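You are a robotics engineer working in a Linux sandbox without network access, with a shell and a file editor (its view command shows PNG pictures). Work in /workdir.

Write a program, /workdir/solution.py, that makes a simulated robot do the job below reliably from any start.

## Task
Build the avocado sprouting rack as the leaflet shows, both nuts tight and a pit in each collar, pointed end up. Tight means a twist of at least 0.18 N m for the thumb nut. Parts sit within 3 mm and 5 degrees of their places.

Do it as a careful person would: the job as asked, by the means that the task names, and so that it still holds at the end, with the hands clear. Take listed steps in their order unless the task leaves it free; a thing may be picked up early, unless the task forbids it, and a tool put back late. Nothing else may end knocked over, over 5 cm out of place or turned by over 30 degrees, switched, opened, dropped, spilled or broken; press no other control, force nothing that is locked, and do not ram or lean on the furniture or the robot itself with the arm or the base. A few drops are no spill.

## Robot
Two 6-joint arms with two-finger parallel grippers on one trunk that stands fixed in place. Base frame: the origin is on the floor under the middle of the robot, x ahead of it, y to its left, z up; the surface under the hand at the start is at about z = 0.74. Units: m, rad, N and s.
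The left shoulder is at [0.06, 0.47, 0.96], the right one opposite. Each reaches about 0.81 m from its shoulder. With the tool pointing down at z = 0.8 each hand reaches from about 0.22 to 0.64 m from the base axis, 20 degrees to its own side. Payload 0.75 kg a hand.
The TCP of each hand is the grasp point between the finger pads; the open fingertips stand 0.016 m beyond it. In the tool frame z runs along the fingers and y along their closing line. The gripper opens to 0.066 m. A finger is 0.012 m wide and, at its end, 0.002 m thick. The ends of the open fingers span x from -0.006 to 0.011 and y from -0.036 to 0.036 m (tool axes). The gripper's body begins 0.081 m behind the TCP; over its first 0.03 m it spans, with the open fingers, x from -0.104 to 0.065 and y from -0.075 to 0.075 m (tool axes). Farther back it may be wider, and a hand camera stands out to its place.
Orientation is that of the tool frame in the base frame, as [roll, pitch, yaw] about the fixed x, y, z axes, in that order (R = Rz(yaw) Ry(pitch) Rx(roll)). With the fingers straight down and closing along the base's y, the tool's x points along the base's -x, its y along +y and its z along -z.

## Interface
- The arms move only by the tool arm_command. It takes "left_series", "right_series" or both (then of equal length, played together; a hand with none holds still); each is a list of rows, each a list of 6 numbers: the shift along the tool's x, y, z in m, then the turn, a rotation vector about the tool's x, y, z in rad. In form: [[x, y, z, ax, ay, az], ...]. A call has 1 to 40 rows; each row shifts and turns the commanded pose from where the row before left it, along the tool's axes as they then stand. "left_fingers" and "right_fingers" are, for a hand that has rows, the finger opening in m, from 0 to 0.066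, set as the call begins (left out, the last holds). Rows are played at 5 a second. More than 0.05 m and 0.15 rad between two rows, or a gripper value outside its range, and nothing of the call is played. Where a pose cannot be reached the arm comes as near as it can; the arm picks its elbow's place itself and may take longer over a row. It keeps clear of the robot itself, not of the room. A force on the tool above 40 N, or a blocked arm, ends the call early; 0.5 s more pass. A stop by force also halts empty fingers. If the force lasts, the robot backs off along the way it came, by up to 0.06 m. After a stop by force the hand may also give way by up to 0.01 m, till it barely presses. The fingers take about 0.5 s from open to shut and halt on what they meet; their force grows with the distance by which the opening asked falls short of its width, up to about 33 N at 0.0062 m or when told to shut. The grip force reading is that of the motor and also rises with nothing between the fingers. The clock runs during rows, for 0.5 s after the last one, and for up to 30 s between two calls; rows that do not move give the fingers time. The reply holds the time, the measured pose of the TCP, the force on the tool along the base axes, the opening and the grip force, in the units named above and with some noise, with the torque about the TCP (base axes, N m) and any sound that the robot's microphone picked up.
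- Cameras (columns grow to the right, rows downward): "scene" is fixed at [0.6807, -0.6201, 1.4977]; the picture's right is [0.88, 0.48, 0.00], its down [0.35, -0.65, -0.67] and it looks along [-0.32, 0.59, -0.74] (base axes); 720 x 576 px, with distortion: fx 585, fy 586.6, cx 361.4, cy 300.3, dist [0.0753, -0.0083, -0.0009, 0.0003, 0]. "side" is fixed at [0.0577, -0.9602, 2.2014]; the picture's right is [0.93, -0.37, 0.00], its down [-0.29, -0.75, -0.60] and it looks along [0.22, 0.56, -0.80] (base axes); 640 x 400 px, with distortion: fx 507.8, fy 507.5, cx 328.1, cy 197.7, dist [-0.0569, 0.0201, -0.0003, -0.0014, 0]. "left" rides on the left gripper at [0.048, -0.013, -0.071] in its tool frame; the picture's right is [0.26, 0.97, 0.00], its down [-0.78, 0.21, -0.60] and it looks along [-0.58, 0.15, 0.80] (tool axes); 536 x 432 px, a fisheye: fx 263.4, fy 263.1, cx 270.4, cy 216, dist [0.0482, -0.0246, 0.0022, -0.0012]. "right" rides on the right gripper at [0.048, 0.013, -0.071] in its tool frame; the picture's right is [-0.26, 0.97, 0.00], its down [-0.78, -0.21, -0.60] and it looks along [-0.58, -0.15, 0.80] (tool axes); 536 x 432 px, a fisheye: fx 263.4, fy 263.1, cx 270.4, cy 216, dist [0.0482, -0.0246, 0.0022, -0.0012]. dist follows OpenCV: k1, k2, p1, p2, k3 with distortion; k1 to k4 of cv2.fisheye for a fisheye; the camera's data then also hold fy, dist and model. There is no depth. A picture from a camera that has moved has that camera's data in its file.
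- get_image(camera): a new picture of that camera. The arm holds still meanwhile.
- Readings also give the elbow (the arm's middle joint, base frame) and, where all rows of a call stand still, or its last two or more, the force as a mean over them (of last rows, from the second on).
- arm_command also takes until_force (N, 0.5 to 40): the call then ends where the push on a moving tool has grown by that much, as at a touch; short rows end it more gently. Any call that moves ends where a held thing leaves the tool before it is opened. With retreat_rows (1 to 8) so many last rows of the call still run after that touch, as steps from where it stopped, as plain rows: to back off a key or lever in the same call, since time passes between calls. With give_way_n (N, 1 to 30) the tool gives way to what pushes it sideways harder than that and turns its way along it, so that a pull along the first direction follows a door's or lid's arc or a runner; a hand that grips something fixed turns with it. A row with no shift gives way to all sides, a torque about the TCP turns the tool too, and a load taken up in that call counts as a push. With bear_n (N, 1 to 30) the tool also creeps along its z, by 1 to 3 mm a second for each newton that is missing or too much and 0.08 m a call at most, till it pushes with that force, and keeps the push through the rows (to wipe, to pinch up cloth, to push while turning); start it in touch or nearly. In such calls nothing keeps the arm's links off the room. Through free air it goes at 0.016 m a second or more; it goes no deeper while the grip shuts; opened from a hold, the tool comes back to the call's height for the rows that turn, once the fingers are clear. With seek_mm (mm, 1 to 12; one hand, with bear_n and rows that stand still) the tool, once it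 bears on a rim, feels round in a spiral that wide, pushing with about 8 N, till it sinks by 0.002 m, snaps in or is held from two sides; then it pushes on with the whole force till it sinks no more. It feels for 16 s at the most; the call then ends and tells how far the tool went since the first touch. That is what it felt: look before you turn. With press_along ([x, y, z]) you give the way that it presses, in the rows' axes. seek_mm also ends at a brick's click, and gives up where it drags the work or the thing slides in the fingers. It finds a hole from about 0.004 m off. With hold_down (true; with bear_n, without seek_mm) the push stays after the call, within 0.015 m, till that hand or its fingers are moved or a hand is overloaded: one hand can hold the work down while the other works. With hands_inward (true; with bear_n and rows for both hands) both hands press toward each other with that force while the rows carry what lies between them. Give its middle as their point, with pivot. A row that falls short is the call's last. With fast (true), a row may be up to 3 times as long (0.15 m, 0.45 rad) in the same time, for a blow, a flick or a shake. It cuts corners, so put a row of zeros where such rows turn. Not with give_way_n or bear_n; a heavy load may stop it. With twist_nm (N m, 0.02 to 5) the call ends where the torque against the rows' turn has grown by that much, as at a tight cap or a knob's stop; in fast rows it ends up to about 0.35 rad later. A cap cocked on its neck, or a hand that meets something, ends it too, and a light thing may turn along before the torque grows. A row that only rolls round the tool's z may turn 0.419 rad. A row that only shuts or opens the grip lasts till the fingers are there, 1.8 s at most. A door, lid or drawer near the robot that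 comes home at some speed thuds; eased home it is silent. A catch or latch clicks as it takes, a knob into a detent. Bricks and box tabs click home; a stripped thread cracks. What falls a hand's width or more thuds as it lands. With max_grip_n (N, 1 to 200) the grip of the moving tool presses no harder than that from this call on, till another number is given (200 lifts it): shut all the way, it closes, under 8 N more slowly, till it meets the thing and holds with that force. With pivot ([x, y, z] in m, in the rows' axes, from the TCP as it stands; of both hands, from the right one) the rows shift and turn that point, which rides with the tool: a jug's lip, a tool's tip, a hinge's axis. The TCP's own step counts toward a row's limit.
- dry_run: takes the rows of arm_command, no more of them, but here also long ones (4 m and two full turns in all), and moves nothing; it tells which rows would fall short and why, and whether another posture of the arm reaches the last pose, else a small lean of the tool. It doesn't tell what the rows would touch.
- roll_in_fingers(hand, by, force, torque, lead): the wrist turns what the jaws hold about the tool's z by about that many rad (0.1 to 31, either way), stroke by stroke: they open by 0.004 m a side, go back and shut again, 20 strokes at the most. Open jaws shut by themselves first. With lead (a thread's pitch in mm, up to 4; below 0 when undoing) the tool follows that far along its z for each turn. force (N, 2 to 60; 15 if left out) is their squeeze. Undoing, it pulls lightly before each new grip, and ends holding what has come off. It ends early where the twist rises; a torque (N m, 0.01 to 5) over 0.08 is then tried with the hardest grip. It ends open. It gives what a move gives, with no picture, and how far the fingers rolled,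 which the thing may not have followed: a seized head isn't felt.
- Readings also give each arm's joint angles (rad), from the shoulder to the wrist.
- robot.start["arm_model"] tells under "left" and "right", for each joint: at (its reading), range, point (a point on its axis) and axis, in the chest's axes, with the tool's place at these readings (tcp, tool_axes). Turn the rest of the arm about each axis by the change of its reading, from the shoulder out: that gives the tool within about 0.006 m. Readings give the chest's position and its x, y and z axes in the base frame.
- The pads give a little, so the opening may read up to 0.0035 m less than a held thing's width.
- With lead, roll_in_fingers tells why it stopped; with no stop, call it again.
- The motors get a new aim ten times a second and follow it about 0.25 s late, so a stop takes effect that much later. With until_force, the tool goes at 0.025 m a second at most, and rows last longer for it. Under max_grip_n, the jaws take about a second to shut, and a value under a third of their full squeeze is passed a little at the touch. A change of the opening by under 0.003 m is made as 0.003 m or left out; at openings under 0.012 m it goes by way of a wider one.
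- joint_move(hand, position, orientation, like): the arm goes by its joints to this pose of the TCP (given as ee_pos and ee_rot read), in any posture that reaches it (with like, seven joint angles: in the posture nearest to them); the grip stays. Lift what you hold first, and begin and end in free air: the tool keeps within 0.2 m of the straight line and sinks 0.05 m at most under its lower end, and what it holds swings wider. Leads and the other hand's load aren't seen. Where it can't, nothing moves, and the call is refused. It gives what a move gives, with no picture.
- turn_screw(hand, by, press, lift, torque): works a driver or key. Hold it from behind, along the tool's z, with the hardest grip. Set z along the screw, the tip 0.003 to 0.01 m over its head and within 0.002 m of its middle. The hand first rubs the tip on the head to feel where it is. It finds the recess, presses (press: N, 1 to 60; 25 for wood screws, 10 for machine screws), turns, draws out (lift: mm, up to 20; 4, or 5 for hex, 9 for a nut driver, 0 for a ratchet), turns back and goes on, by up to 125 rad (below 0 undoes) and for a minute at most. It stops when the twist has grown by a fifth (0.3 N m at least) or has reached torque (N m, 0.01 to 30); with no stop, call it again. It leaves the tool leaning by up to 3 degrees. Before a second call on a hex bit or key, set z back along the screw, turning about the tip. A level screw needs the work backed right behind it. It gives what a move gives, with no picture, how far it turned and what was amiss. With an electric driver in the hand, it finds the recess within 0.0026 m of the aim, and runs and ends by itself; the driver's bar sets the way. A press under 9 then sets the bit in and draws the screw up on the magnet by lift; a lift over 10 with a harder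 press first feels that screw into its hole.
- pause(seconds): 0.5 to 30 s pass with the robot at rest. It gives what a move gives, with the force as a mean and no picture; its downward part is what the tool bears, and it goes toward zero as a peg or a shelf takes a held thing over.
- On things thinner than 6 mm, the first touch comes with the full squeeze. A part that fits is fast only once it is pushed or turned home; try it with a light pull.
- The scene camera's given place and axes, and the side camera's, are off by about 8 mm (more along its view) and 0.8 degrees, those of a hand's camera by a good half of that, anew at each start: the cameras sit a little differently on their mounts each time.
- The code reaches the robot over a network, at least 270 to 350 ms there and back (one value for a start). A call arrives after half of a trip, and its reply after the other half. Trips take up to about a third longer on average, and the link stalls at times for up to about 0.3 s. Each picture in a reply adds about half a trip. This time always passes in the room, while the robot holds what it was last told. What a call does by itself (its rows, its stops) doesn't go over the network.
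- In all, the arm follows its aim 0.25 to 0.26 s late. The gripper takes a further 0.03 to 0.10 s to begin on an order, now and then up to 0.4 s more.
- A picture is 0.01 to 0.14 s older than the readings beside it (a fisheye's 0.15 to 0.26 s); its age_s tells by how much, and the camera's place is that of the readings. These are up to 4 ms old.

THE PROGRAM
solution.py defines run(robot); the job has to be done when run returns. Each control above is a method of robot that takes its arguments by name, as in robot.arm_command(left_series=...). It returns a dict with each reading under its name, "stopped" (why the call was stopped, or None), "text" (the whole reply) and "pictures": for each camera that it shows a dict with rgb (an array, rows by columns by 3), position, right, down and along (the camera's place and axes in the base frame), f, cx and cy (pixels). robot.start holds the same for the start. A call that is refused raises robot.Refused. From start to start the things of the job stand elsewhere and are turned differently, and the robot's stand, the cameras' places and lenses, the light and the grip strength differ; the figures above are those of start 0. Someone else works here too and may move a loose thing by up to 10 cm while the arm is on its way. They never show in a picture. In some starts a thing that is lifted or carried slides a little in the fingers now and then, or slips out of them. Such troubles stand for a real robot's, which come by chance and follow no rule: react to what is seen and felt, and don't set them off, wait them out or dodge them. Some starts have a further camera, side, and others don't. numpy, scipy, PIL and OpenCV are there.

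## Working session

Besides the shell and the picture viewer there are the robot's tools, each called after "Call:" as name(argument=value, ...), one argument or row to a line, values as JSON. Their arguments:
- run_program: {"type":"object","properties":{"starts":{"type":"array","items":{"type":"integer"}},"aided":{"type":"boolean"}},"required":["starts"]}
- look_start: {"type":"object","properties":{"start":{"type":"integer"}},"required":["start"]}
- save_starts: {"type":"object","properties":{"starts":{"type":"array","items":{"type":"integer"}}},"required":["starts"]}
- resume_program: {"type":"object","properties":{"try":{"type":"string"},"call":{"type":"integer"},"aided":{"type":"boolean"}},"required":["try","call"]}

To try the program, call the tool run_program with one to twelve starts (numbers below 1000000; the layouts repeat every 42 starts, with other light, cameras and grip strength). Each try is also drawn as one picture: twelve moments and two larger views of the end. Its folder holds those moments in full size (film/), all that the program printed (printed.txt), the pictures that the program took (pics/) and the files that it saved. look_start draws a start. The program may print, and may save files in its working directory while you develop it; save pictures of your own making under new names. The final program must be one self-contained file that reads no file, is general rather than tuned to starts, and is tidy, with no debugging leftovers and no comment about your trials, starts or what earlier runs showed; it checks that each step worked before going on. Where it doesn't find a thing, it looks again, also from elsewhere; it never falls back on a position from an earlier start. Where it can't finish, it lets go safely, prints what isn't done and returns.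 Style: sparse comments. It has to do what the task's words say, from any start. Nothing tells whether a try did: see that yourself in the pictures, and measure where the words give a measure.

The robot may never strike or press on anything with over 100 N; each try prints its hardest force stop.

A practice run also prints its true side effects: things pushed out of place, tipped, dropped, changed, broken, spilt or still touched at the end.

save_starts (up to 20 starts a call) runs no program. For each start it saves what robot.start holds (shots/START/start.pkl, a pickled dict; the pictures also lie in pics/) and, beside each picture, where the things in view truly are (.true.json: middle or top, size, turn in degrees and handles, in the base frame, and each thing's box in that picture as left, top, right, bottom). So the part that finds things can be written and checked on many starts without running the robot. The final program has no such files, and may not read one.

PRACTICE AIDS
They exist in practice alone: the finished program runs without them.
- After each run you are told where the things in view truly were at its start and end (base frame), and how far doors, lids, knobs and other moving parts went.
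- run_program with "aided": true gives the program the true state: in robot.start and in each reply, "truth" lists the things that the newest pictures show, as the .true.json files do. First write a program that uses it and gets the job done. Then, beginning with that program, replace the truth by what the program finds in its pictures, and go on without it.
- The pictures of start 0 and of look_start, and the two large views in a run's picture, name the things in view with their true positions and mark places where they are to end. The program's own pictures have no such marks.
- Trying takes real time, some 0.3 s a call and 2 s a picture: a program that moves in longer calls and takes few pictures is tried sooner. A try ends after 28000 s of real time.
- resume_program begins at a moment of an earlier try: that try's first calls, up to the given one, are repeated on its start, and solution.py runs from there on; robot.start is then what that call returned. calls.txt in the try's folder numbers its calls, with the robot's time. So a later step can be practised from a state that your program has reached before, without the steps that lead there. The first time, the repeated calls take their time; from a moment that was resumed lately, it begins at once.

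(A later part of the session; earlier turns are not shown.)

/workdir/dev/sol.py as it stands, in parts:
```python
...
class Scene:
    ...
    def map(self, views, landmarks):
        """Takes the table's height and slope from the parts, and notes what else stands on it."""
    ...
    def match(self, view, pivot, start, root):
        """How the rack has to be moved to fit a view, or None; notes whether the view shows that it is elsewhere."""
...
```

Call:
run_program(
  starts=[0,1,2,3,4,7,8,11,12,15,17,19],
  aided=true,
)

```text
start 0: the program ran to its end; ended at 3232 s after 1460 calls; force stops 0; side effects: none; picture: runs/031_start0/film.png
truly, at the start (base frame, m): slate rack base middle [0.409, -0.024, 0.751], turned -93.0 degrees; walnut rail middle [0.563, -0.025, 0.746], turned -79.0 degrees; rack post middle [0.403, -0.293, 0.797], turned -87.0 degrees; rack post middle [0.408, -0.373, 0.797], turned -87.0 degrees; glass vase middle [0.483, -0.286, 0.799], turned 3.0 degrees; yellow pit collar middle [0.503, 0.206, 0.754], turned 115.0 degrees; avocado pit middle [0.358, 0.332, 0.766], turned -5.0 degrees; glass vase middle [0.488, -0.371, 0.799], turned 3.0 degrees; blue pit collar middle [0.34, 0.249, 0.754], turned -5.0 degrees; avocado pit middle [0.433, 0.326, 0.766], turned -5.0 degrees; glass vase middle [0.552, -0.271, 0.799], turned -86.0 degrees; white pit collar middle [0.585, 0.226, 0.754], turned -5.0 degrees; avocado pit middle [0.508, 0.319, 0.766], turned -5.0 degrees; glass vase middle [0.573, -0.366, 0.799], turned 3.0 degrees; red pit collar middle [0.422, 0.241, 0.754], turned -5.0 degrees; avocado pit middle [0.582, 0.312, 0.766], turned -5.0 degrees
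truly, at the end (base frame, m): slate rack base middle [0.409, -0.024, 0.751], turned -93.0 degrees; walnut rail middle [0.409, -0.023, 0.828], turned -93.0 degrees; rack post middle [0.416, 0.128, 0.795], turned 85.0 degrees; rack post middle [0.401, -0.175, 0.795], turned -95.0 degrees; glass vase middle [0.414, 0.075, 0.811], turned 2.0 degrees; yellow pit collar middle [0.414, 0.074, 0.868], turned 78.0 degrees; avocado pit middle [0.414, 0.074, 0.889], turned 102.0 degrees; glass vase middle [0.407, -0.057, 0.811], turned 99.0 degrees; blue pit collar middle [0.41, 0.01, 0.868], turned 32.0 degrees; avocado pit middle [0.409, 0.009, 0.889], turned 55.0 degrees; glass vase middle [0.41, 0.01, 0.811], turned -46.0 degrees; white pit collar middle [0.407, -0.058, 0.868], turned -25.0 degrees; avocado pit middle [0.407, -0.058, 0.889], turned 100.0 degrees; glass vase middle [0.404, -0.122, 0.811], turned 26.0 degrees; red pit collar middle [0.404, -0.122, 0.868], turned 67.0 degrees; avocado pit middle [0.403, -0.122, 0.889], turned 37.0 degrees
The rack is built.

start 1: the program ran to its end; ended at 3194 s after 1414 calls; force stops 0; side effects: none; picture: runs/031_start1/film.png
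truly, at the start (base frame, m): slate rack base middle [0.412, -0.085, 0.751], turned -91.0 degrees; walnut rail middle [0.561, -0.089, 0.746], turned -90.0 degrees; rack post middle [0.402, -0.348, 0.797], turned -86.0 degrees; rack post middle [0.408, -0.428, 0.797], turned -86.0 degrees; glass vase middle [0.481, -0.34, 0.799], turned 4.0 degrees; yellow pit collar middle [0.483, 0.181, 0.754], turned 1.0 degrees; avocado pit middle [0.328, 0.264, 0.766], turned 1.0 degrees; glass vase middle [0.488, -0.424, 0.799], turned 4.0 degrees; blue pit collar middle [0.319, 0.179, 0.754], turned 1.0 degrees; avocado pit middle [0.403, 0.265, 0.766], turned 1.0 degrees; glass vase middle [0.566, -0.333, 0.799], turned 4.0 degrees; white pit collar middle [0.584, 0.185, 0.754], turned 64.0 degrees; avocado pit middle [0.478, 0.266, 0.766], turned 1.0 degrees; glass vase middle [0.573, -0.418, 0.799], turned 4.0 degrees; red pit collar middle [0.401, 0.18, 0.754], turned 1.0 degrees; avocado pit middle [0.553, 0.267, 0.766], turned 1.0 degrees
truly, at the end (base frame, m): slate rack base middle [0.412, -0.084, 0.751], turned -91.0 degrees; walnut rail middle [0.412, -0.085, 0.828], turned -91.0 degrees; rack post middle [0.416, 0.068, 0.795], turned 86.0 degrees; rack post middle [0.409, -0.236, 0.795], turned -94.0 degrees; glass vase middle [0.415, 0.015, 0.811], turned 30.0 degrees; yellow pit collar middle [0.416, 0.015, 0.868], turned 5.0 degrees; avocado pit middle [0.416, 0.015, 0.889], turned -120.0 degrees; glass vase middle [0.412, -0.118, 0.811], turned 48.0 degrees; blue pit collar middle [0.414, -0.051, 0.868], turned 38.0 degrees; avocado pit middle [0.413, -0.051, 0.889], turned 139.0 degrees; glass vase middle [0.414, -0.051, 0.811], turned 29.0 degrees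; white pit collar middle [0.413, -0.118, 0.868], turned 2.0 degrees; avocado pit middle [0.413, -0.118, 0.889], turned -105.0 degrees; glass vase middle [0.411, -0.184, 0.811], turned 61.0 degrees; red pit collar middle [0.411, -0.184, 0.868], turned -34.0 degrees; avocado pit middle [0.411, -0.184, 0.889], turned 28.0 degrees
The rack is built.

start 2: the program ran to its end; ended at 3156 s after 1433 calls; force stops 0; side effects: none; picture: runs/031_start2/film.png
truly, at the start (base frame, m): slate rack base middle [0.478, 0.067, 0.751], turned -88.0 degrees; walnut rail middle [0.613, 0.096, 0.746], turned -91.0 degrees; rack post middle [0.46, -0.201, 0.797], turned -91.0 degrees; rack post middle [0.458, -0.281, 0.797], turned -91.0 degrees; glass vase middle [0.54, -0.2, 0.799], turned -1.0 degrees; yellow pit collar middle [0.546, 0.337, 0.754], turned 0.0 degrees; avocado pit middle [0.393, 0.423, 0.766], turned 0.0 degrees; glass vase middle [0.538, -0.285, 0.799], turned -1.0 degrees; blue pit collar middle [0.382, 0.338, 0.754], turned 0.0 degrees; avocado pit middle [0.468, 0.423, 0.766], turned 0.0 degrees; glass vase middle [0.618, -0.195, 0.799], turned 178.0 degrees; white pit collar middle [0.628, 0.337, 0.754], turned 0.0 degrees; avocado pit middle [0.543, 0.422, 0.766], turned 0.0 degrees; glass vase middle [0.623, -0.287, 0.799], turned -1.0 degrees; red pit collar middle [0.464, 0.338, 0.754], turned 0.0 degrees; avocado pit middle [0.618, 0.422, 0.766], turned 0.0 degrees
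truly, at the end (base frame, m): slate rack base middle [0.478, 0.067, 0.751], turned -88.0 degrees; walnut rail middle [0.478, 0.067, 0.828], turned -88.0 degrees; rack post middle [0.472, 0.219, 0.795], turned 90.0 degrees; rack post middle [0.484, -0.085, 0.795], turned -90.0 degrees; glass vase middle [0.475, 0.166, 0.811], turned 63.0 degrees; yellow pit collar middle [0.475, 0.165, 0.868], turned -20.0 degrees; avocado pit middle [0.475, 0.165, 0.889], turned -43.0 degrees; glass vase middle [0.479, 0.034, 0.811], turned -14.0 degrees; blue pit collar middle [0.476, 0.099, 0.868], turned 46.0 degrees; avocado pit middle [0.476, 0.099, 0.889], turned 128.0 degrees; glass vase middle [0.477, 0.1, 0.811], turned -132.0 degrees; white pit collar middle [0.478, 0.035, 0.868], turned -44.0 degrees; avocado pit middle [0.478, 0.035, 0.889], turned -40.0 degrees; glass vase middle [0.483, -0.032, 0.811], turned 28.0 degrees; red pit collar middle [0.483, -0.033, 0.868], turned 61.0 degrees; avocado pit middle [0.483, -0.033, 0.889], turned -23.0 degrees
The rack is built.

start 3: the program ran to its end; ended at 3207 s after 1430 calls; force stops 0; side effects: none; picture: runs/031_start3/film.png
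truly, at the start (base frame, m): slate rack base middle [0.494, -0.083, 0.751], turned -91.0 degrees; walnut rail middle [0.641, -0.097, 0.746], turned -80.0 degrees; rack post middle [0.459, -0.349, 0.797], turned -89.0 degrees; rack post middle [0.46, -0.429, 0.797], turned -89.0 degrees; glass vase middle [0.539, -0.345, 0.799], turned 1.0 degrees; yellow pit collar middle [0.578, 0.182, 0.754], turned -2.0 degrees; avocado pit middle [0.428, 0.272, 0.766], turned -2.0 degrees; glass vase middle [0.54, -0.43, 0.799], turned 1.0 degrees; blue pit collar middle [0.414, 0.188, 0.754], turned -2.0 degrees; avocado pit middle [0.503, 0.27, 0.766], turned -2.0 degrees; glass vase middle [0.624, -0.344, 0.799], turned 1.0 degrees; white pit collar middle [0.669, 0.186, 0.754], turned -55.0 degrees; avocado pit middle [0.578, 0.267, 0.766], turned -2.0 degrees; glass vase middle [0.625, -0.429, 0.799], turned 1.0 degrees; red pit collar middle [0.496, 0.185, 0.754], turned -2.0 degrees; avocado pit middle [0.653, 0.265, 0.766], turned -2.0 degrees
truly, at the end (base frame, m): slate rack base middle [0.495, -0.082, 0.751], turned -91.0 degrees; walnut rail middle [0.494, -0.083, 0.828], turned -91.0 degrees; rack post middle [0.496, 0.069, 0.795], turned 87.0 degrees; rack post middle [0.493, -0.234, 0.795], turned -93.0 degrees; glass vase middle [0.496, 0.016, 0.811], turned 70.0 degrees; yellow pit collar middle [0.496, 0.015, 0.868], turned -21.0 degrees; avocado pit middle [0.496, 0.015, 0.889], turned -124.0 degrees; glass vase middle [0.494, -0.115, 0.811], turned 31.0 degrees; blue pit collar middle [0.496, -0.049, 0.868], turned 66.0 degrees; avocado pit middle [0.497, -0.049, 0.889], turned -32.0 degrees; glass vase middle [0.496, -0.049, 0.811], turned 32.0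 degrees; white pit collar middle [0.495, -0.114, 0.868], turned -91.0 degrees; avocado pit middle [0.496, -0.114, 0.889], turned 77.0 degrees; glass vase middle [0.494, -0.182, 0.811], turned 42.0 degrees; red pit collar middle [0.495, -0.182, 0.868], turned -64.0 degrees; avocado pit middle [0.495, -0.182, 0.889], turned 11.0 degrees
Trouble: the red collar is not where it should be.
The rack is built.

start 4: the program ran to its end; ended at 4429 s after 1598 calls; force stops 0; side effects: none; picture: runs/031_start4/film.png
truly, at the start (base frame, m): slate rack base middle [0.482, -0.028, 0.751], turned -95.0 degrees; walnut rail middle [0.603, -0.033, 0.746], turned -87.0 degrees; rack post middle [0.419, -0.294, 0.797], turned -94.0 degrees; rack post middle [0.414, -0.373, 0.797], turned -94.0 degrees; glass vase middle [0.499, -0.296, 0.799], turned -4.0 degrees; yellow pit collar middle [0.555, 0.257, 0.754], turned 170.0 degrees; avocado pit middle [0.4, 0.329, 0.766], turned -2.0 degrees; glass vase middle [0.493, -0.381, 0.799], turned -4.0 degrees; blue pit collar middle [0.387, 0.245, 0.754], turned -2.0 degrees; avocado pit middle [0.475, 0.326, 0.766], turned -2.0 degrees; glass vase middle [0.578, -0.282, 0.799], turned 61.0 degrees; white pit collar middle [0.632, 0.235, 0.754], turned -2.0 degrees; avocado pit middle [0.55, 0.324, 0.766], turned -2.0 degrees; glass vase middle [0.578, -0.387, 0.799], turned -4.0 degrees; red pit collar middle [0.469, 0.242, 0.754], turned -2.0 degrees; avocado pit middle [0.625, 0.321, 0.766], turned -2.0 degrees
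truly, at the end (base frame, m): slate rack base middle [0.482, -0.029, 0.751], turned -95.0 degrees; walnut rail middle [0.483, -0.028, 0.828], turned -95.0 degrees; rack post middle [0.495, 0.123, 0.795], turned 83.0 degrees; rack post middle [0.47, -0.18, 0.795], turned -97.0 degrees; glass vase middle [0.486, 0.004, 0.811], turned 56.0 degrees; yellow pit collar middle [0.491, 0.07, 0.868], turned 166.0 degrees; avocado pit middle [0.488, 0.074, 0.886], turned -128.0 degrees; glass vase middle [0.48, -0.062, 0.811], turned 38.0 degrees; blue pit collar middle [0.486, 0.003, 0.868], turned -81.0 degrees; avocado pit middle [0.486, 0.003, 0.889], turned -83.0 degrees; glass vase middle [0.491, 0.07, 0.811], turned 100.0 degrees; white pit collar middle [0.479, -0.062, 0.868], turned -14.0 degrees; avocado pit middle [0.479, -0.062, 0.889], turned -5.0 degrees; glass vase middle [0.475, -0.127, 0.811], turned 31.0 degrees; red pit collar middle [0.475, -0.128, 0.868], turned -40.0 degrees; avocado pit middle [0.625, 0.321, 0.766], turned -2.0 degrees
Trouble: the left arm stopped in row 22 (left hand): the held thing left the tool; the commanded pose is now the measured one.
Trouble: the left arm stopped in row 7 (left hand): the held thing left the tool; the commanded pose is now the measured one.
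Trouble: no hand can bring a pit to its place.
Trouble: the left arm stopped in row 3 (left hand): the held thing left the tool; the commanded pose is now the measured one.
Trouble: no hand can bring a pit to its place.
Trouble: no hand can bring a pit to its place.
Trouble: no hand can bring a pit to its place.
Trouble: no hand can bring a pit to its place.
Trouble: no hand can bring a pit to its place.
Trouble: no hand can bring a pit to its place.
Trouble: no hand can bring a pit to its place.
Trouble: no hand can bring a pit to its place.
Trouble: no hand can bring a pit to its place.
Trouble: no hand can bring a pit to its place.
Trouble: no hand can bring a pit to its place.
Trouble: no hand can bring a pit to its place.
Trouble: no hand can bring a pit to its place.
Trouble: no hand can bring a pit to its place.
Trouble: the pit is not where it should be.
Trouble: no hand can bring a pit to its place.
Trouble: no hand can bring a pit to its place.
Trouble: no hand can bring a pit to its place.
Trouble: no hand can bring a pit to its place.
Trouble: no hand can bring a pit to its place.
Trouble: no hand can bring a pit to its place.
Not done: a pit is not upright; a pit is not in its place.

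start 7: the program ran to its end; ended at 3174 s after 1380 calls; force stops 0; side effects: none; picture: runs/031_start7/film.png
truly, at the start (base frame, m): slate rack base middle [0.449, -0.036, 0.751], turned -85.0 degrees; walnut rail middle [0.613, -0.029, 0.746], turned -108.0 degrees; rack post middle [0.416, -0.306, 0.797], turned -90.0 degrees; rack post middle [0.416, -0.386, 0.797], turned -90.0 degrees; glass vase middle [0.496, -0.303, 0.799], turned 0.0 degrees; yellow pit collar middle [0.531, 0.203, 0.754], turned 174.0 degrees; avocado pit middle [0.397, 0.326, 0.766], turned -4.0 degrees; glass vase middle [0.496, -0.388, 0.799], turned 0.0 degrees; blue pit collar middle [0.381, 0.242, 0.754], turned -4.0 degrees; avocado pit middle [0.472, 0.32, 0.766], turned -4.0 degrees; glass vase middle [0.591, -0.281, 0.799], turned 17.0 degrees; white pit collar middle [0.626, 0.224, 0.754], turned -4.0 degrees; avocado pit middle [0.547, 0.315, 0.766], turned -4.0 degrees; glass vase middle [0.581, -0.387, 0.799], turned 0.0 degrees; red pit collar middle [0.463, 0.236, 0.754], turned -4.0 degrees; avocado pit middle [0.622, 0.309, 0.766], turned -4.0 degrees
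truly, at the end (base frame, m): slate rack base middle [0.449, -0.036, 0.751], turned -85.0 degrees; walnut rail middle [0.449, -0.035, 0.828], turned -85.0 degrees; rack post middle [0.436, 0.116, 0.795], turned 3.0 degrees; rack post middle [0.461, -0.187, 0.795], turned -88.0 degrees; glass vase middle [0.44, 0.064, 0.811], turned -5.0 degrees; yellow pit collar middle [0.44, 0.064, 0.868], turned 157.0 degrees; avocado pit middle [0.439, 0.064, 0.889], turned -103.0 degrees; glass vase middle [0.451, -0.068, 0.811], turned 43.0 degrees; blue pit collar middle [0.445, -0.002, 0.868], turned 33.0 degrees; avocado pit middle [0.445, -0.002, 0.889], turned -69.0 degrees; glass vase middle [0.445, -0.002, 0.811], turned 55.0 degrees; white pit collar middle [0.45, -0.068, 0.868], turned -12.0 degrees; avocado pit middle [0.45, -0.068, 0.889], turned -133.0 degrees; glass vase middle [0.456, -0.135, 0.811], turned 32.0 degrees; red pit collar middle [0.455, -0.135, 0.868], turned -67.0 degrees; avocado pit middle [0.455, -0.135, 0.889], turned -35.0 degrees
Trouble: the rail is not where it should be.
The rack is built.

start 8: the program ran to its end; ended at 3195 s after 1423 calls; force stops 0; side effects: none; picture: runs/031_start8/film.png
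truly, at the start (base frame, m): slate rack base middle [0.504, -0.128, 0.751], turned -87.0 degrees; walnut rail middle [0.655, -0.138, 0.746], turned -94.0 degrees; rack post middle [0.48, -0.394, 0.797], turned -92.0 degrees; rack post middle [0.478, -0.474, 0.797], turned -92.0 degrees; glass vase middle [0.56, -0.394, 0.799], turned -2.0 degrees; yellow pit collar middle [0.603, 0.141, 0.754], turned 7.0 degrees; avocado pit middle [0.44, 0.208, 0.766], turned 7.0 degrees; glass vase middle [0.558, -0.479, 0.799], turned -2.0 degrees; blue pit collar middle [0.44, 0.122, 0.754], turned 7.0 degrees; avocado pit middle [0.515, 0.217, 0.766], turned 7.0 degrees; glass vase middle [0.645, -0.396, 0.799], turned -2.0 degrees; white pit collar middle [0.684, 0.151, 0.754], turned 7.0 degrees; avocado pit middle [0.589, 0.225, 0.766], turned 7.0 degrees; glass vase middle [0.642, -0.481, 0.799], turned -2.0 degrees; red pit collar middle [0.521, 0.132, 0.754], turned 7.0 degrees; avocado pit middle [0.664, 0.234, 0.766], turned 7.0 degrees
truly, at the end (base frame, m): slate rack base middle [0.504, -0.128, 0.751], turned -87.0 degrees; walnut rail middle [0.504, -0.129, 0.828], turned -87.0 degrees; rack post middle [0.496, 0.023, 0.795], turned 90.0 degrees; rack post middle [0.511, -0.28, 0.795], turned -89.0 degrees; glass vase middle [0.499, -0.029, 0.811], turned 11.0 degrees; yellow pit collar middle [0.5, -0.029, 0.868], turned 2.0 degrees; avocado pit middle [0.503, -0.095, 0.889], turned -4.0 degrees; glass vase middle [0.506, -0.162, 0.811], turned 49.0 degrees; blue pit collar middle [0.503, -0.095, 0.868], turned -18.0 degrees; avocado pit middle [0.507, -0.162, 0.889], turned -108.0 degrees; glass vase middle [0.502, -0.095, 0.811], turned 43.0 degrees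; white pit collar middle [0.507, -0.162, 0.868], turned 16.0 degrees; avocado pit middle [0.5, -0.029, 0.889], turned -60.0 degrees; glass vase middle [0.508, -0.227, 0.811], turned 29.0 degrees; red pit collar middle [0.508, -0.228, 0.868], turned -11.0 degrees; avocado pit middle [0.508, -0.228, 0.889], turned -61.0 degrees
Trouble: the red collar is not where it should be.
Trouble: the right arm stopped in row 5 (right hand): the held thing left the tool; the commanded pose is now the measured one.
Trouble: the right arm stopped in row 7 (right hand): the held thing left the tool; the commanded pose is now the measured one.
The rack is built.

start 11: the program ran to its end; ended at 3218 s after 1385 calls; force stops 0; side effects: none; picture: runs/031_start11/film.png
truly, at the start (base frame, m): slate rack base middle [0.46, -0.079, 0.751], turned -83.0 degrees; walnut rail middle [0.598, -0.054, 0.746], turned -80.0 degrees; rack post middle [0.434, -0.329, 0.797], turned -92.0 degrees; rack post middle [0.431, -0.409, 0.797], turned -92.0 degrees; glass vase middle [0.514, -0.33, 0.799], turned -2.0 degrees; yellow pit collar middle [0.537, 0.204, 0.754], turned 3.0 degrees; avocado pit middle [0.38, 0.281, 0.766], turned 3.0 degrees; glass vase middle [0.511, -0.415, 0.799], turned -2.0 degrees; blue pit collar middle [0.373, 0.196, 0.754], turned 3.0 degrees; avocado pit middle [0.454, 0.285, 0.766], turned 3.0 degrees; glass vase middle [0.599, -0.333, 0.799], turned -2.0 degrees; white pit collar middle [0.641, 0.175, 0.754], turned 60.0 degrees; avocado pit middle [0.529, 0.289, 0.766], turned 3.0 degrees; glass vase middle [0.596, -0.418, 0.799], turned -2.0 degrees; red pit collar middle [0.455, 0.2, 0.754], turned 3.0 degrees; avocado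 pit middle [0.604, 0.292, 0.766], turned 3.0 degrees
truly, at the end (base frame, m): slate rack base middle [0.46, -0.079, 0.751], turned -83.0 degrees; walnut rail middle [0.461, -0.078, 0.828], turned -83.0 degrees; rack post middle [0.443, 0.072, 0.795], turned 4.0 degrees; rack post middle [0.478, -0.23, 0.795], turned -85.0 degrees; glass vase middle [0.449, 0.02, 0.811], turned 5.0 degrees; yellow pit collar middle [0.45, 0.019, 0.868], turned 41.0 degrees; avocado pit middle [0.464, -0.111, 0.889], turned -108.0 degrees; glass vase middle [0.465, -0.111, 0.811], turned 38.0 degrees; blue pit collar middle [0.455, -0.047, 0.868], turned -63.0 degrees; avocado pit middle [0.455, -0.047, 0.889], turned -76.0 degrees; glass vase middle [0.456, -0.046, 0.811], turned 31.0 degrees; white pit collar middle [0.464, -0.111, 0.868], turned 15.0 degrees; avocado pit middle [0.449, 0.019, 0.889], turned -32.0 degrees; glass vase middle [0.472, -0.176, 0.811], turned 49.0 degrees; red pit collar middle [0.471, -0.177, 0.868], turned -10.0 degrees; avocado pit middle [0.471, -0.177, 0.889], turned -10.0 degrees
Trouble: the yellow collar is not where it should be.
Trouble: the right arm stopped in row 5 (right hand): the held thing left the tool; the commanded pose is now the measured one.
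The rack is built.

start 12: the program ran to its end; ended at 3232 s after 1429 calls; force stops 0; side effects: none; picture: runs/031_start12/film.png
truly, at the start (base frame, m): slate rack base middle [0.458, -0.134, 0.751], turned -97.0 degrees; walnut rail middle [0.596, -0.133, 0.746], turned -92.0 degrees; rack post middle [0.417, -0.396, 0.797], turned -92.0 degrees; rack post middle [0.414, -0.476, 0.797], turned -92.0 degrees; glass vase middle [0.497, -0.397, 0.799], turned -2.0 degrees; yellow pit collar middle [0.541, 0.128, 0.754], turned -178.0 degrees; avocado pit middle [0.373, 0.213, 0.766], turned 4.0 degrees; glass vase middle [0.494, -0.482, 0.799], turned -2.0 degrees; blue pit collar middle [0.368, 0.128, 0.754], turned 4.0 degrees; avocado pit middle [0.448, 0.218, 0.766], turned 4.0 degrees; glass vase middle [0.564, -0.372, 0.799], turned -71.0 degrees; white pit collar middle [0.613, 0.144, 0.754], turned 4.0 degrees; avocado pit middle [0.523, 0.223, 0.766], turned 4.0 degrees; glass vase middle [0.579, -0.485, 0.799], turned -2.0 degrees; red pit collar middle [0.45, 0.133, 0.754], turned 4.0 degrees; avocado pit middle [0.597, 0.228, 0.766], turned 4.0 degrees
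truly, at the end (base frame, m): slate rack base middle [0.458, -0.134, 0.751], turned -97.0 degrees; walnut rail middle [0.459, -0.133, 0.828], turned -97.0 degrees; rack post middle [0.476, 0.017, 0.795], turned 81.0 degrees; rack post middle [0.441, -0.284, 0.795], turned -98.0 degrees; glass vase middle [0.462, -0.101, 0.811], turned 51.0 degrees; yellow pit collar middle [0.471, -0.034, 0.868], turned 159.0 degrees; avocado pit middle [0.453, -0.166, 0.889], turned -92.0 degrees; glass vase middle [0.454, -0.166, 0.811], turned 44.0 degrees; blue pit collar middle [0.461, -0.102, 0.868], turned 22.0 degrees; avocado pit middle [0.461, -0.102, 0.889], turned -93.0 degrees; glass vase middle [0.47, -0.034, 0.811], turned -29.0 degrees; white pit collar middle [0.453, -0.166, 0.868], turned -17.0 degrees; avocado pit middle [0.47, -0.033, 0.889], turned 81.0 degrees; glass vase middle [0.447, -0.233, 0.811], turned 34.0 degrees; red pit collar middle [0.446, -0.234, 0.868], turned -30.0 degrees; avocado pit middle [0.447, -0.234, 0.889], turned 44.0 degrees
The rack is built.

start 15: the program ran to its end; ended at 2856 s after 1252 calls; force stops 0; side effects: none; picture: runs/031_start15/film.png
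truly, at the start (base frame, m): slate rack base middle [0.552, -0.088, 0.751], turned -86.0 degrees; walnut rail middle [0.649, -0.09, 0.746], turned -90.0 degrees; rack post middle [0.495, -0.344, 0.797], turned -91.0 degrees; rack post middle [0.494, -0.424, 0.797], turned -91.0 degrees; glass vase middle [0.575, -0.343, 0.799], turned -1.0 degrees; yellow pit collar middle [0.575, 0.194, 0.754], turned 0.0 degrees; avocado pit middle [0.421, 0.28, 0.766], turned 0.0 degrees; glass vase middle [0.574, -0.428, 0.799], turned -1.0 degrees; blue pit collar middle [0.411, 0.195, 0.754], turned 0.0 degrees; avocado pit middle [0.496, 0.28, 0.766], turned 0.0 degrees; glass vase middle [0.66, -0.345, 0.799], turned -1.0 degrees; white pit collar middle [0.657, 0.194, 0.754], turned 0.0 degrees; avocado pit middle [0.571, 0.279, 0.766], turned 0.0 degrees; glass vase middle [0.659, -0.43, 0.799], turned -1.0 degrees; red pit collar middle [0.493, 0.195, 0.754], turned 0.0 degrees; avocado pit middle [0.646, 0.279, 0.766], turned 0.0 degrees
truly, at the end (base frame, m): slate rack base middle [0.552, -0.088, 0.751], turned -86.0 degrees; walnut rail middle [0.553, -0.088, 0.828], turned -86.0 degrees; rack post middle [0.542, 0.063, 0.795], turned 91.0 degrees; rack post middle [0.562, -0.24, 0.795], turned -89.0 degrees; glass vase middle [0.546, 0.011, 0.811], turned 79.0 degrees; yellow pit collar middle [0.546, 0.012, 0.868], turned -41.0 degrees; avocado pit middle [0.56, -0.187, 0.889], turned -149.0 degrees; glass vase middle [0.555, -0.121, 0.811], turned 47.0 degrees; blue pit collar middle [0.55, -0.055, 0.868], turned -28.0 degrees; avocado pit middle [0.555, -0.121, 0.889], turned 137.0 degrees; glass vase middle [0.55, -0.055, 0.811], turned 27.0 degrees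; white pit collar middle [0.555, -0.121, 0.868], turned -29.0 degrees; avocado pit middle [0.545, -0.056, 0.886], turned 43.0 degrees; glass vase middle [0.56, -0.187, 0.811], turned 39.0 degrees; red pit collar middle [0.56, -0.187, 0.868], turned -50.0 degrees; avocado pit middle [0.546, 0.012, 0.889], turned -50.0 degrees
Trouble: the white collar is not where it should be.
Trouble: no hand can bring a pit to its place.
Trouble: no hand can bring a pit to its place.
Trouble: no hand can bring a pit to its place.
Trouble: no hand can bring a pit to its place.
Trouble: no hand can bring a pit to its place.
Not done: a pit is not in its place.

start 17: the program ran to its end; ended at 3385 s after 1495 calls; force stops 0; side effects: none; picture: runs/031_start17/film.png
truly, at the start (base frame, m): slate rack base middle [0.46, 0.03, 0.751], turned -82.0 degrees; walnut rail middle [0.603, 0.034, 0.746], turned -85.0 degrees; rack post middle [0.431, -0.224, 0.797], turned -89.0 degrees; rack post middle [0.432, -0.304, 0.797], turned -89.0 degrees; glass vase middle [0.511, -0.22, 0.799], turned 1.0 degrees; yellow pit collar middle [0.53, 0.288, 0.754], turned -1.0 degrees; avocado pit middle [0.378, 0.376, 0.766], turned -1.0 degrees; glass vase middle [0.512, -0.305, 0.799], turned 1.0 degrees; blue pit collar middle [0.366, 0.291, 0.754], turned -1.0 degrees; avocado pit middle [0.453, 0.375, 0.766], turned -1.0 degrees; glass vase middle [0.615, -0.225, 0.799], turned -86.0 degrees; white pit collar middle [0.612, 0.287, 0.754], turned -1.0 degrees; avocado pit middle [0.528, 0.373, 0.766], turned -1.0 degrees; glass vase middle [0.597, -0.303, 0.799], turned 1.0 degrees; red pit collar middle [0.448, 0.29, 0.754], turned -1.0 degrees; avocado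 pit middle [0.603, 0.372, 0.766], turned -1.0 degrees
truly, at the end (base frame, m): slate rack base middle [0.46, 0.03, 0.751], turned -82.0 degrees; walnut rail middle [0.46, 0.03, 0.828], turned -82.0 degrees; rack post middle [0.44, 0.181, 0.795], turned 95.0 degrees; rack post middle [0.48, -0.121, 0.795], turned -85.0 degrees; glass vase middle [0.447, 0.128, 0.811], turned 41.0 degrees; yellow pit collar middle [0.448, 0.128, 0.868], turned -18.0 degrees; avocado pit middle [0.448, 0.128, 0.889], turned -20.0 degrees; glass vase middle [0.465, -0.003, 0.811], turned 5.0 degrees; blue pit collar middle [0.455, 0.062, 0.868], turned 47.0 degrees; avocado pit middle [0.455, 0.063, 0.889], turned 19.0 degrees; glass vase middle [0.456, 0.063, 0.811], turned -26.0 degrees; white pit collar middle [0.466, -0.002, 0.868], turned -36.0 degrees; avocado pit middle [0.466, -0.002, 0.889], turned 121.0 degrees; glass vase middle [0.474, -0.068, 0.811], turned 29.0 degrees; red pit collar middle [0.473, -0.067, 0.868], turned 80.0 degrees; avocado pit middle [0.473, -0.068, 0.889], turned 4.0 degrees
Trouble: no hand can bring a pit to its place.
The rack is built.

start 19: the program ran to its end; ended at 3156 s after 1330 calls; force stops 0; side effects: none; picture: runs/031_start19/film.png
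truly, at the start (base frame, m): slate rack base middle [0.502, -0.113, 0.751], turned -92.0 degrees; walnut rail middle [0.642, -0.111, 0.746], turned -98.0 degrees; rack post middle [0.467, -0.394, 0.797], turned -88.0 degrees; rack post middle [0.47, -0.474, 0.797], turned -88.0 degrees; glass vase middle [0.547, -0.389, 0.799], turned 2.0 degrees; yellow pit collar middle [0.58, 0.148, 0.754], turned -4.0 degrees; avocado pit middle [0.434, 0.244, 0.766], turned -4.0 degrees; glass vase middle [0.55, -0.474, 0.799], turned 2.0 degrees; blue pit collar middle [0.417, 0.16, 0.754], turned -4.0 degrees; avocado pit middle [0.508, 0.238, 0.766], turned -4.0 degrees; glass vase middle [0.651, -0.358, 0.799], turned 55.0 degrees; white pit collar middle [0.662, 0.142, 0.754], turned -4.0 degrees; avocado pit middle [0.583, 0.233, 0.766], turned -4.0 degrees; glass vase middle [0.635, -0.47, 0.799], turned 2.0 degrees; red pit collar middle [0.499, 0.154, 0.754], turned -4.0 degrees; avocado pit middle [0.658, 0.227, 0.766], turned -4.0 degrees
truly, at the end (base frame, m): slate rack base middle [0.502, -0.113, 0.751], turned -92.0 degrees; walnut rail middle [0.503, -0.114, 0.828], turned -92.0 degrees; rack post middle [0.507, 0.038, 0.796], turned 86.0 degrees; rack post middle [0.498, -0.265, 0.796], turned -94.0 degrees; glass vase middle [0.504, -0.08, 0.811], turned 37.0 degrees; yellow pit collar middle [0.507, -0.014, 0.868], turned -3.0 degrees; avocado pit middle [0.507, -0.015, 0.889], turned -20.0 degrees; glass vase middle [0.502, -0.146, 0.811], turned 47.0 degrees; blue pit collar middle [0.504, -0.08, 0.868], turned -67.0 degrees; avocado pit middle [0.504, -0.08, 0.889], turned -143.0 degrees; glass vase middle [0.506, -0.014, 0.811], turned 93.0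 degrees; white pit collar middle [0.502, -0.145, 0.868], turned -19.0 degrees; avocado pit middle [0.502, -0.145, 0.889], turned -38.0 degrees; glass vase middle [0.5, -0.213, 0.811], turned 52.0 degrees; red pit collar middle [0.5, -0.213, 0.868], turned -43.0 degrees; avocado pit middle [0.5, -0.213, 0.889], turned -79.0 degrees
Trouble: the nut is not where it should be.
Trouble: no hand can bring a pit to its place.
Trouble: no hand can bring a pit to its place.
Trouble: no hand can bring a pit to its place.
Trouble: no hand can bring a pit to its place.
Trouble: no hand can bring a pit to its place.
The rack is built.
```

```bash
cd /workdir; cat > dev/pitstat3.py <<'E'
import re,glob,sys,collections,numpy as np
def rows(run):
  R=[]
  for f in sorted(glob.glob(f'/workdir/runs/{run}_*/out.txt')):
    r=None;F=None
    for l in open(f):
        if l.startswith('FACTORS'): F=tuple(map(float,l.split()[1:]))
        if l.startswith('pick pit'): w=l.split();r=dict(run=f.split('/')[-2][9:],F=F,hand=w[3][0],tilt=int(w[7]),lean=int(w[11]));R.append(r)
        if not r: continue
        if m:=re.match(r'\s+fit#(\d+)',l): n=int(m[1])
        if 'deliver pit' in l: r['to']='seat' if l.rstrip().endswith('seat') else 'spot'
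        if 'shut' in l: r['shut']=float(l.split()[1])*1e3
        if m:=re.match(r'\s+(down|pressed|relaxed) \[(.*?)\] \[(.*?)\]',l): r[m[1]]=np.array(m[2].split(),float);r[m[1]+'R']=np.array(m[3].split(),float)
        if m:=re.match(r'\s+(hover|near|before|placed|inspected) pit off \[(.*?)\] lean (\S+) \[(.*?)\] (\w+) true tilt (\d+)',l):
            if m[1] not in r: r[m[1]]=int(m[6]);r[m[1]+'E']=float(m[3]);r[m[1]+'D']=np.array(m[4].split(),float);r[m[1]+'O']=np.array(m[2].split(),float);r[m[1]+'N']=n
        if l.startswith('TROUBLE'): r['trouble']=l[8:50].strip()
  return R
if __name__=='__main__':
    R=[r for r in rows(sys.argv[1]) if 'inspected' in r and 'before' in r];print(len(R))
    def st(name,S):
        if S: print(f'{name:22s} n={len(S):3d}',' '.join(f"{k} {np.median([r[k] for r in S]):.0f}/{np.mean([min(r[k],12) for r in S]):.1f}" for k in ('hover','near','before','inspected')),f"ok {np.mean([r['inspected']<=3 for r in S]):.2f} bad {np.mean([r['inspected']>=10 for r in S]):.2f}")
    for nm,G in (('tilt<=10',[r for r in R if r['tilt']<=10]),('tilt>=15',[r for r in R if r['tilt']>10])):
        st(nm,G)
        for i,k in enumerate(('height','grip','press','wriggle')):
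            for v in sorted({r['F'][i] for r in G}): st(f'  {k}={v}',[r for r in G if r['F'][i]==v])
        st('  fresh',[r for r in G if r['lean']==0]);st('  lean1-5',[r for r in G if 0<r['lean']<=5]);st('  lean>5',[r for r in G if r['lean']>5])
    e=np.array([(r['inspected'],r['inspectedE'],r['placed'],r['placedE']) for r in R])
    for lo,hi in ((0,2),(3,4),(5,6),(7,11),(12,90)):
        a=e[(e[:,0]>=lo)&(e[:,0]<=hi)];print(lo,hi,len(a),f'inspect {(a[:,1]-a[:,0]).mean():.1f}+-{(a[:,1]-a[:,0]).std():.1f} min {a[:,1].min()} placed {(a[:,3]-a[:,2]).mean():.1f}+-{(a[:,3]-a[:,2]).std():.1f}')
E
python3 dev/pitstat3.py 031; grep -h -o "VERDICT.*" runs/031_*/out.txt | grep -o "pit[^ ]*" | sed 's/.*,t//' | tr '\n' ' '
```

```text
171
tilt<=10               n=113 hover 2/1.9 near 2/1.8 before 2/2.2 inspected 2/3.1 ok 0.69 bad 0.06
  height=19.5          n= 44 hover 2/2.1 near 2/1.8 before 2/2.2 inspected 2/3.5 ok 0.70 bad 0.11
  height=22.0          n= 69 hover 2/1.8 near 2/1.8 before 2/2.1 inspected 2/2.9 ok 0.68 bad 0.03
  grip=15.0            n= 61 hover 2/1.8 near 2/1.7 before 2/2.1 inspected 3/3.4 ok 0.69 bad 0.07
  grip=200.0           n= 52 hover 2/2.0 near 2/1.9 before 2/2.2 inspected 2/2.8 ok 0.69 bad 0.06
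  press=3.0            n= 55 hover 2/1.8 near 2/1.7 before 2/2.0 inspected 2/3.4 ok 0.67 bad 0.09
  press=7.0            n= 58 hover 2/2.1 near 2/1.9 before 2/2.3 inspected 2/2.9 ok 0.71 bad 0.03
  wriggle=0.0          n= 50 hover 1/1.8 near 2/1.6 before 2/2.1 inspected 2/2.9 ok 0.70 bad 0.04
  wriggle=1.0          n= 63 hover 2/2.0 near 2/1.9 before 2/2.2 inspected 3/3.4 ok 0.68 bad 0.08
  fresh                n= 25 hover 1/0.7 near 0/0.4 before 1/1.0 inspected 1/2.0 ok 0.92 bad 0.08
  lean1-5              n= 67 hover 2/2.1 near 2/2.1 before 2/2.4 inspected 3/3.5 ok 0.61 bad 0.04
  lean>5               n= 21 hover 2/2.7 near 2/2.3 before 2/2.5 inspected 2/3.4 ok 0.67 bad 0.10
tilt>=15               n= 58 hover 1/1.7 near 1/1.6 before 2/2.1 inspected 2/4.0 ok 0.64 bad 0.17
  height=19.5          n= 25 hover 1/1.6 near 1/1.7 before 2/2.3 inspected 3/4.8 ok 0.56 bad 0.24
  height=22.0          n= 33 hover 1/1.8 near 1/1.6 before 1/2.0 inspected 2/3.5 ok 0.70 bad 0.12
  grip=15.0            n= 33 hover 1/1.7 near 1/1.6 before 2/2.3 inspected 2/3.9 ok 0.61 bad 0.15
  grip=200.0           n= 25 hover 1/1.7 near 1/1.7 before 1/1.9 inspected 3/4.2 ok 0.68 bad 0.20
  press=3.0            n= 37 hover 1/1.8 near 2/1.8 before 2/2.2 inspected 3/4.4 ok 0.59 bad 0.16
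  press=7.0            n= 21 hover 1/1.5 near 1/1.3 before 1/2.0 inspected 2/3.4 ok 0.71 bad 0.19
  wriggle=0.0          n= 32 hover 1/1.6 near 1/1.5 before 1/1.8 inspected 2/4.7 ok 0.59 bad 0.25
  wriggle=1.0          n= 26 hover 1/1.9 near 2/1.8 before 2/2.6 inspected 3/3.2 ok 0.69 bad 0.08
  fresh                n= 24 hover 1/0.7 near 0/0.6 before 1/1.6 inspected 2/3.9 ok 0.62 bad 0.17
  lean1-5              n= 23 hover 2/2.0 near 2/2.0 before 2/2.4 inspected 3/4.1 ok 0.70 bad 0.22
  lean>5               n= 11 hover 2/3.2 near 2/3.0 before 2/2.6 inspected 3/4.3 ok 0.55 bad 0.09
0 2 89 inspect 0.4+-0.8 min 0.2 placed 2.2+-2.5
3 4 43 inspect -0.2+-1.2 min 0.9 placed 0.6+-2.4
5 6 13 inspect 0.3+-0.9 min 3.7 placed -0.6+-2.0
7 11 15 inspect -0.1+-1.0 min 5.9 placed -1.0+-3.0
12 90 11 inspect -2.7+-4.7 min 10.4 placed -10.6+-11.9
1 1 2 0 3 4 2 1 1 2 1 1 3 2 2 0 3 1 1 2 3 1 2 1 3 2 3 2 3 4 2 2 1 1 1 0 1 55 1 0 1 0 2 1 1 1 2 1 2 2 1 1 2 1 2 1 1 1 3 1 3 2 1 1 1 1 0 1 1 1 1 3 0 51 4 0 0 51 4 0 1 1 1 2 2 3 0 1 1 1 1 2 0 1 1 1 
```

```bash
cd /workdir/dev; python3 - <<'E'
from pitstat3 import *
np.set_printoptions(precision=1,suppress=True,floatmode='fixed',sign=' ')
R=[r for r in rows('031') if 'before' in r and 'placed' in r]
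for r in sorted(R,key=lambda r:r.get('inspected',r['placed'])-r['before'])[::-1][:42]:
    print(f"{r['run']:>2} {r['beforeN']:4} {r['hand']}{r['tilt']:2} F{r['F'][0]:.0f},{r['F'][1]:3.0f},{r['F'][2]:.0f},{r['F'][3]:.0f} true {r['near']},{r['before']},{r['placed']},{r.get('inspected')} down{r['down']} pr{r['pressed']} rel{r['relaxed']} dir{r.get('inspectedD')}")
G=[r for r in R if r['placed']-r['before']<=1]
B=[r for r in R if r['placed']-r['before']>=3]
for nm,S in (('good',G),('bad',B)):
    print(nm,len(S),*[f"{k} z {np.mean([r[k][2] for r in S]):.2f}+-{np.std([r[k][2] for r in S]):.2f} xy {np.mean([np.hypot(*r[k][:2]) for r in S]):.2f}" for k in ('down','pressed','relaxed')])
E
```

```text
15 1196 r30 F22, 15,3,0 true 4,4,55,55 down[ 1.2  1.2  3.4] pr[ 0.9  1.2  2.0] rel[ 2.6  1.5  2.5] dir[ -4.1 -37.6]
 4 1214 l20 F22, 15,3,0 true 2,3,51,51 down[ 1.8 -2.2  3.7] pr[ 2.1 -1.8  3.3] rel[ 2.6 -2.5  3.2] dir[-22.7 -29.2]
19  881 l45 F22,200,7,0 true 0,0,33,33 down[-0.1 -0.3  1.4] pr[ 0.0 -0.2  0.7] rel[ 1.3 -1.3  4.1] dir[ -6.5 -26.7]
15  908 r20 F20,200,3,0 true 2,2,33,33 down[ 1.3  1.8  1.5] pr[ 1.7  1.8  1.1] rel[ 1.5  1.4  2.4] dir[ 17.2 -24.8]
 1 1141 r 0 F20, 15,7,0 true 2,4,25,25 down[-0.4 -0.6  1.7] pr[-0.8 -1.4  0.8] rel[-1.1 -0.8  1.8] dir[24.5 -2.5]
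12  835 l25 F20,200,3,0 true 0,1,19,19 down[ 0.9 -0.7  2.5] pr[ 0.6  0.3  0.5] rel[ 1.6  0.6  2.8] dir[  7.3 -16.4]
17 1332 r20 F20,200,3,0 true 1,1,17,17 down[ 1.2  0.2  2.7] pr[ 0.5 -1.3  1.5] rel[-0.3 -1.3  1.3] dir[  3.8 -16.1]
 4 1054 l10 F20, 15,3,1 true 0,1,13,13 down[ 1.7 -0.1  1.9] pr[ 0.9  0.5  0.5] rel[ 0.9  1.5  2.5] dir[12.1 -7.5]
17 1372 r20 F22, 15,3,0 true 3,4,14,14 down[ 1.5  0.8  3.0] pr[ 1.9  1.0  2.7] rel[ 1.5  1.2  2.5] dir[ 10.1 -10.1]
 1 1031 l10 F20,200,3,1 true 3,3,12,12 down[ 0.0 -0.5  2.2] pr[-0.9 -0.8  0.5] rel[ 0.8 -2.5  2.0] dir[-7.9 -9.1]
19 1067 l30 F20, 15,7,1 true 0,2,10,10 down[ 2.1 -0.7  2.8] pr[ 1.6 -1.3  0.0] rel[ 2.5 -1.7  0.4] dir[-1.0 -9.7]
 0  916 l10 F22, 15,7,1 true 2,4,12,12 down[-0.5  0.7 -0.6] pr[-2.1  1.8 -0.8] rel[-2.1  1.3 -0.8] dir[-8.1 -6.5]
 3 1126 r10 F20, 15,3,1 true 3,3,10,10 down[ 0.2  0.1  1.9] pr[-0.3 -0.3  0.3] rel[ 0.2 -0.4  0.3] dir[ 5.6 -8.0]
 7 1130 r 0 F22, 15,3,1 true 2,3,3,9 down[ 0.5  0.8  2.0] pr[ 1.1  0.4  0.8] rel[ 1.9  0.6  1.0] dir[-3.8 -7.3]
 4 1115 l25 F22,200,3,0 true 2,1,7,7 down[ 0.2 -0.4  2.4] pr[-1.3 -0.5  0.9] rel[-0.7 -0.8  1.0] dir[-5.3  4.5]
 0 1392 l10 F20,200,3,1 true 4,4,10,10 down[-0.0 -1.0  0.5] pr[ 1.4  0.7 -0.9] rel[ 2.3  0.2 -0.7] dir[-7.3 -4.4]
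 0 1358 r10 F22, 15,3,1 true 3,3,9,9 down[ 0.5 -0.4  2.2] pr[-1.3 -0.8  0.7] rel[-1.2 -1.5  2.2] dir[-10.5   4.2]
17 1240 l10 F22,200,3,0 true 0,6,10,10 down[ 0.6 -0.8  3.0] pr[ 0.2  0.1  0.4] rel[-0.1  0.3  0.2] dir[-7.0 -7.6]
17  811 l20 F20,200,7,1 true 3,6,10,10 down[ 1.0  0.1  1.9] pr[-0.2 -0.9  0.1] rel[-0.3 -0.9  0.1] dir[-5.9 -7.7]
11 1140 r 0 F22, 15,3,1 true 1,0,4,4 down[ 1.3  1.0  1.5] pr[ 1.4  0.5  1.1] rel[ 2.0  0.7  3.4] dir[ 0.8 -4.5]
 2 1365 l20 F20, 15,7,0 true 6,7,10,10 down[ 0.2  0.6  0.7] pr[ 0.6  0.3 -0.3] rel[ 0.5 -0.0 -0.1] dir[-3.3 -8.8]
 2 1295 l 0 F20, 15,7,0 true 5,6,9,9 down[-0.5  0.4  1.7] pr[-2.2  1.6 -0.1] rel[-1.4  1.0  0.1] dir[ 8.8  1.0]
 2  988 l 0 F20,200,3,0 true 2,2,5,5 down[ 0.5  0.3  1.6] pr[ 0.0  0.9  1.6] rel[-0.5  1.2  2.0] dir[ 3.5  3.8]
 1  721 l25 F20, 15,3,1 true 0,4,7,7 down[ 0.2  0.6  1.4] pr[-1.4  0.8 -0.8] rel[-0.8 -0.1 -0.4] dir[-7.5 -0.3]
 8 1336 r 0 F20,200,3,0 true 5,5,7,7 down[ 0.1 -0.5  1.9] pr[-0.8 -0.9  1.3] rel[-1.7 -1.2  1.3] dir[-5.3  3.6]
 2 1027 l10 F22, 15,7,0 true 2,2,4,4 down[ 0.9 -0.3  0.3] pr[ 1.0 -0.3  0.2] rel[ 1.3 -0.2  0.3] dir[-0.7 -2.4]
17 1431 l20 F20, 15,3,0 true 3,4,6,6 down[ 0.2 -1.5  1.5] pr[ 0.5 -1.8 -0.6] rel[ 1.3 -3.5 -0.5] dir[-6.2 -2.4]
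17  979 r20 F20, 15,3,0 true 0,0,2,2 down[ 1.0  1.3  2.3] pr[ 0.1  0.2  1.2] rel[-0.1 -0.6  0.8] dir[-0.2 -1.0]
17  937 r20 F22, 15,3,1 true 0,2,4,4 down[ 0.8  0.1  1.6] pr[ 0.3  1.0  0.1] rel[ 0.6  1.4  0.3] dir[ 2.4 -2.8]
17  886 l20 F20, 15,3,0 true 0,4,6,6 down[-0.2  0.4 -0.2] pr[-0.5  0.5 -0.3] rel[-1.7  0.7  0.4] dir[-7.8  1.9]
12  736 r 0 F20, 15,3,1 true 1,0,2,2 down[ 0.5  0.2  1.3] pr[-0.2  0.1  0.8] rel[-0.1  0.2  0.9] dir[ 1.3 -0.4]
11 1215 l20 F20,200,3,0 true 1,1,3,3 down[ 0.9 -1.0  1.9] pr[ 0.6 -0.4  0.5] rel[ 0.7  0.0  0.5] dir[-2.8 -1.3]
11 1036 r 0 F22,200,7,0 true 2,3,5,5 down[ 0.1  0.0  0.8] pr[ 0.5  0.1  0.6] rel[ 2.1  1.2  0.9] dir[ 2.7 -3.8]
11  797 l20 F22, 15,3,0 true 1,0,2,2 down[-0.1 -0.1 -0.2] pr[-0.1  0.1 -0.3] rel[-0.1 -0.1 -0.1] dir[-2.2 -0.5]
 1 1319 l10 F22, 15,3,0 true 1,1,3,3 down[-0.2  0.2  1.6] pr[-0.5  0.7  0.6] rel[-1.2  2.2  1.2] dir[ 3.2  0.4]
 1  997 r 0 F20, 15,7,0 true 1,1,3,3 down[-0.3 -0.4  2.7] pr[-0.8 -1.1  0.9] rel[-0.9 -1.3  1.0] dir[-2.8  1.0]
 1  959 r 0 F22, 15,3,0 true 0,1,3,3 down[ 0.7  0.8  2.7] pr[ 0.6  0.4  1.3] rel[ 0.2 -0.1  1.7] dir[ 1.5 -0.4]
 8 1135 r 0 F22, 15,3,1 true 0,1,2,2 down[ 0.5  0.1  1.7] pr[-0.5  1.0  0.3] rel[-0.7  0.6  0.7] dir[ 1.6 -1.2]
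 7 1097 r 0 F22, 15,3,1 true 3,3,4,4 down[ 0.5  1.2  2.1] pr[ 0.1  0.3  1.0] rel[ 0.7  1.5  1.2] dir[ 4.2  1.3]
 7  874 r 0 F22, 15,7,0 true 0,1,2,2 down[ 1.7  1.4  2.0] pr[ 2.0  1.3  1.4] rel[ 2.2  1.9  1.6] dir[ 1.4 -0.7]
 4 1180 l10 F22, 15,3,1 true 3,2,3,3 down[-0.6  0.6  1.3] pr[-1.1  1.8  0.5] rel[-0.5  2.2  0.7] dir[ 1.7  3.5]
 4  974 r25 F22, 15,3,1 true 1,3,4,4 down[ 0.3  0.5  1.1] pr[-0.6 -0.4  0.8] rel[-0.6 -0.7  0.8] dir[ 1.9 -0.7]
good 135 down z 1.19+-0.96 xy 0.77 pressed z 0.29+-0.71 xy 1.02 relaxed z 0.44+-0.81 xy 1.19
bad 23 down z 1.96+-0.95 xy 1.11 pressed z 0.69+-1.03 xy 1.45 relaxed z 1.43+-1.39 xy 1.75
```

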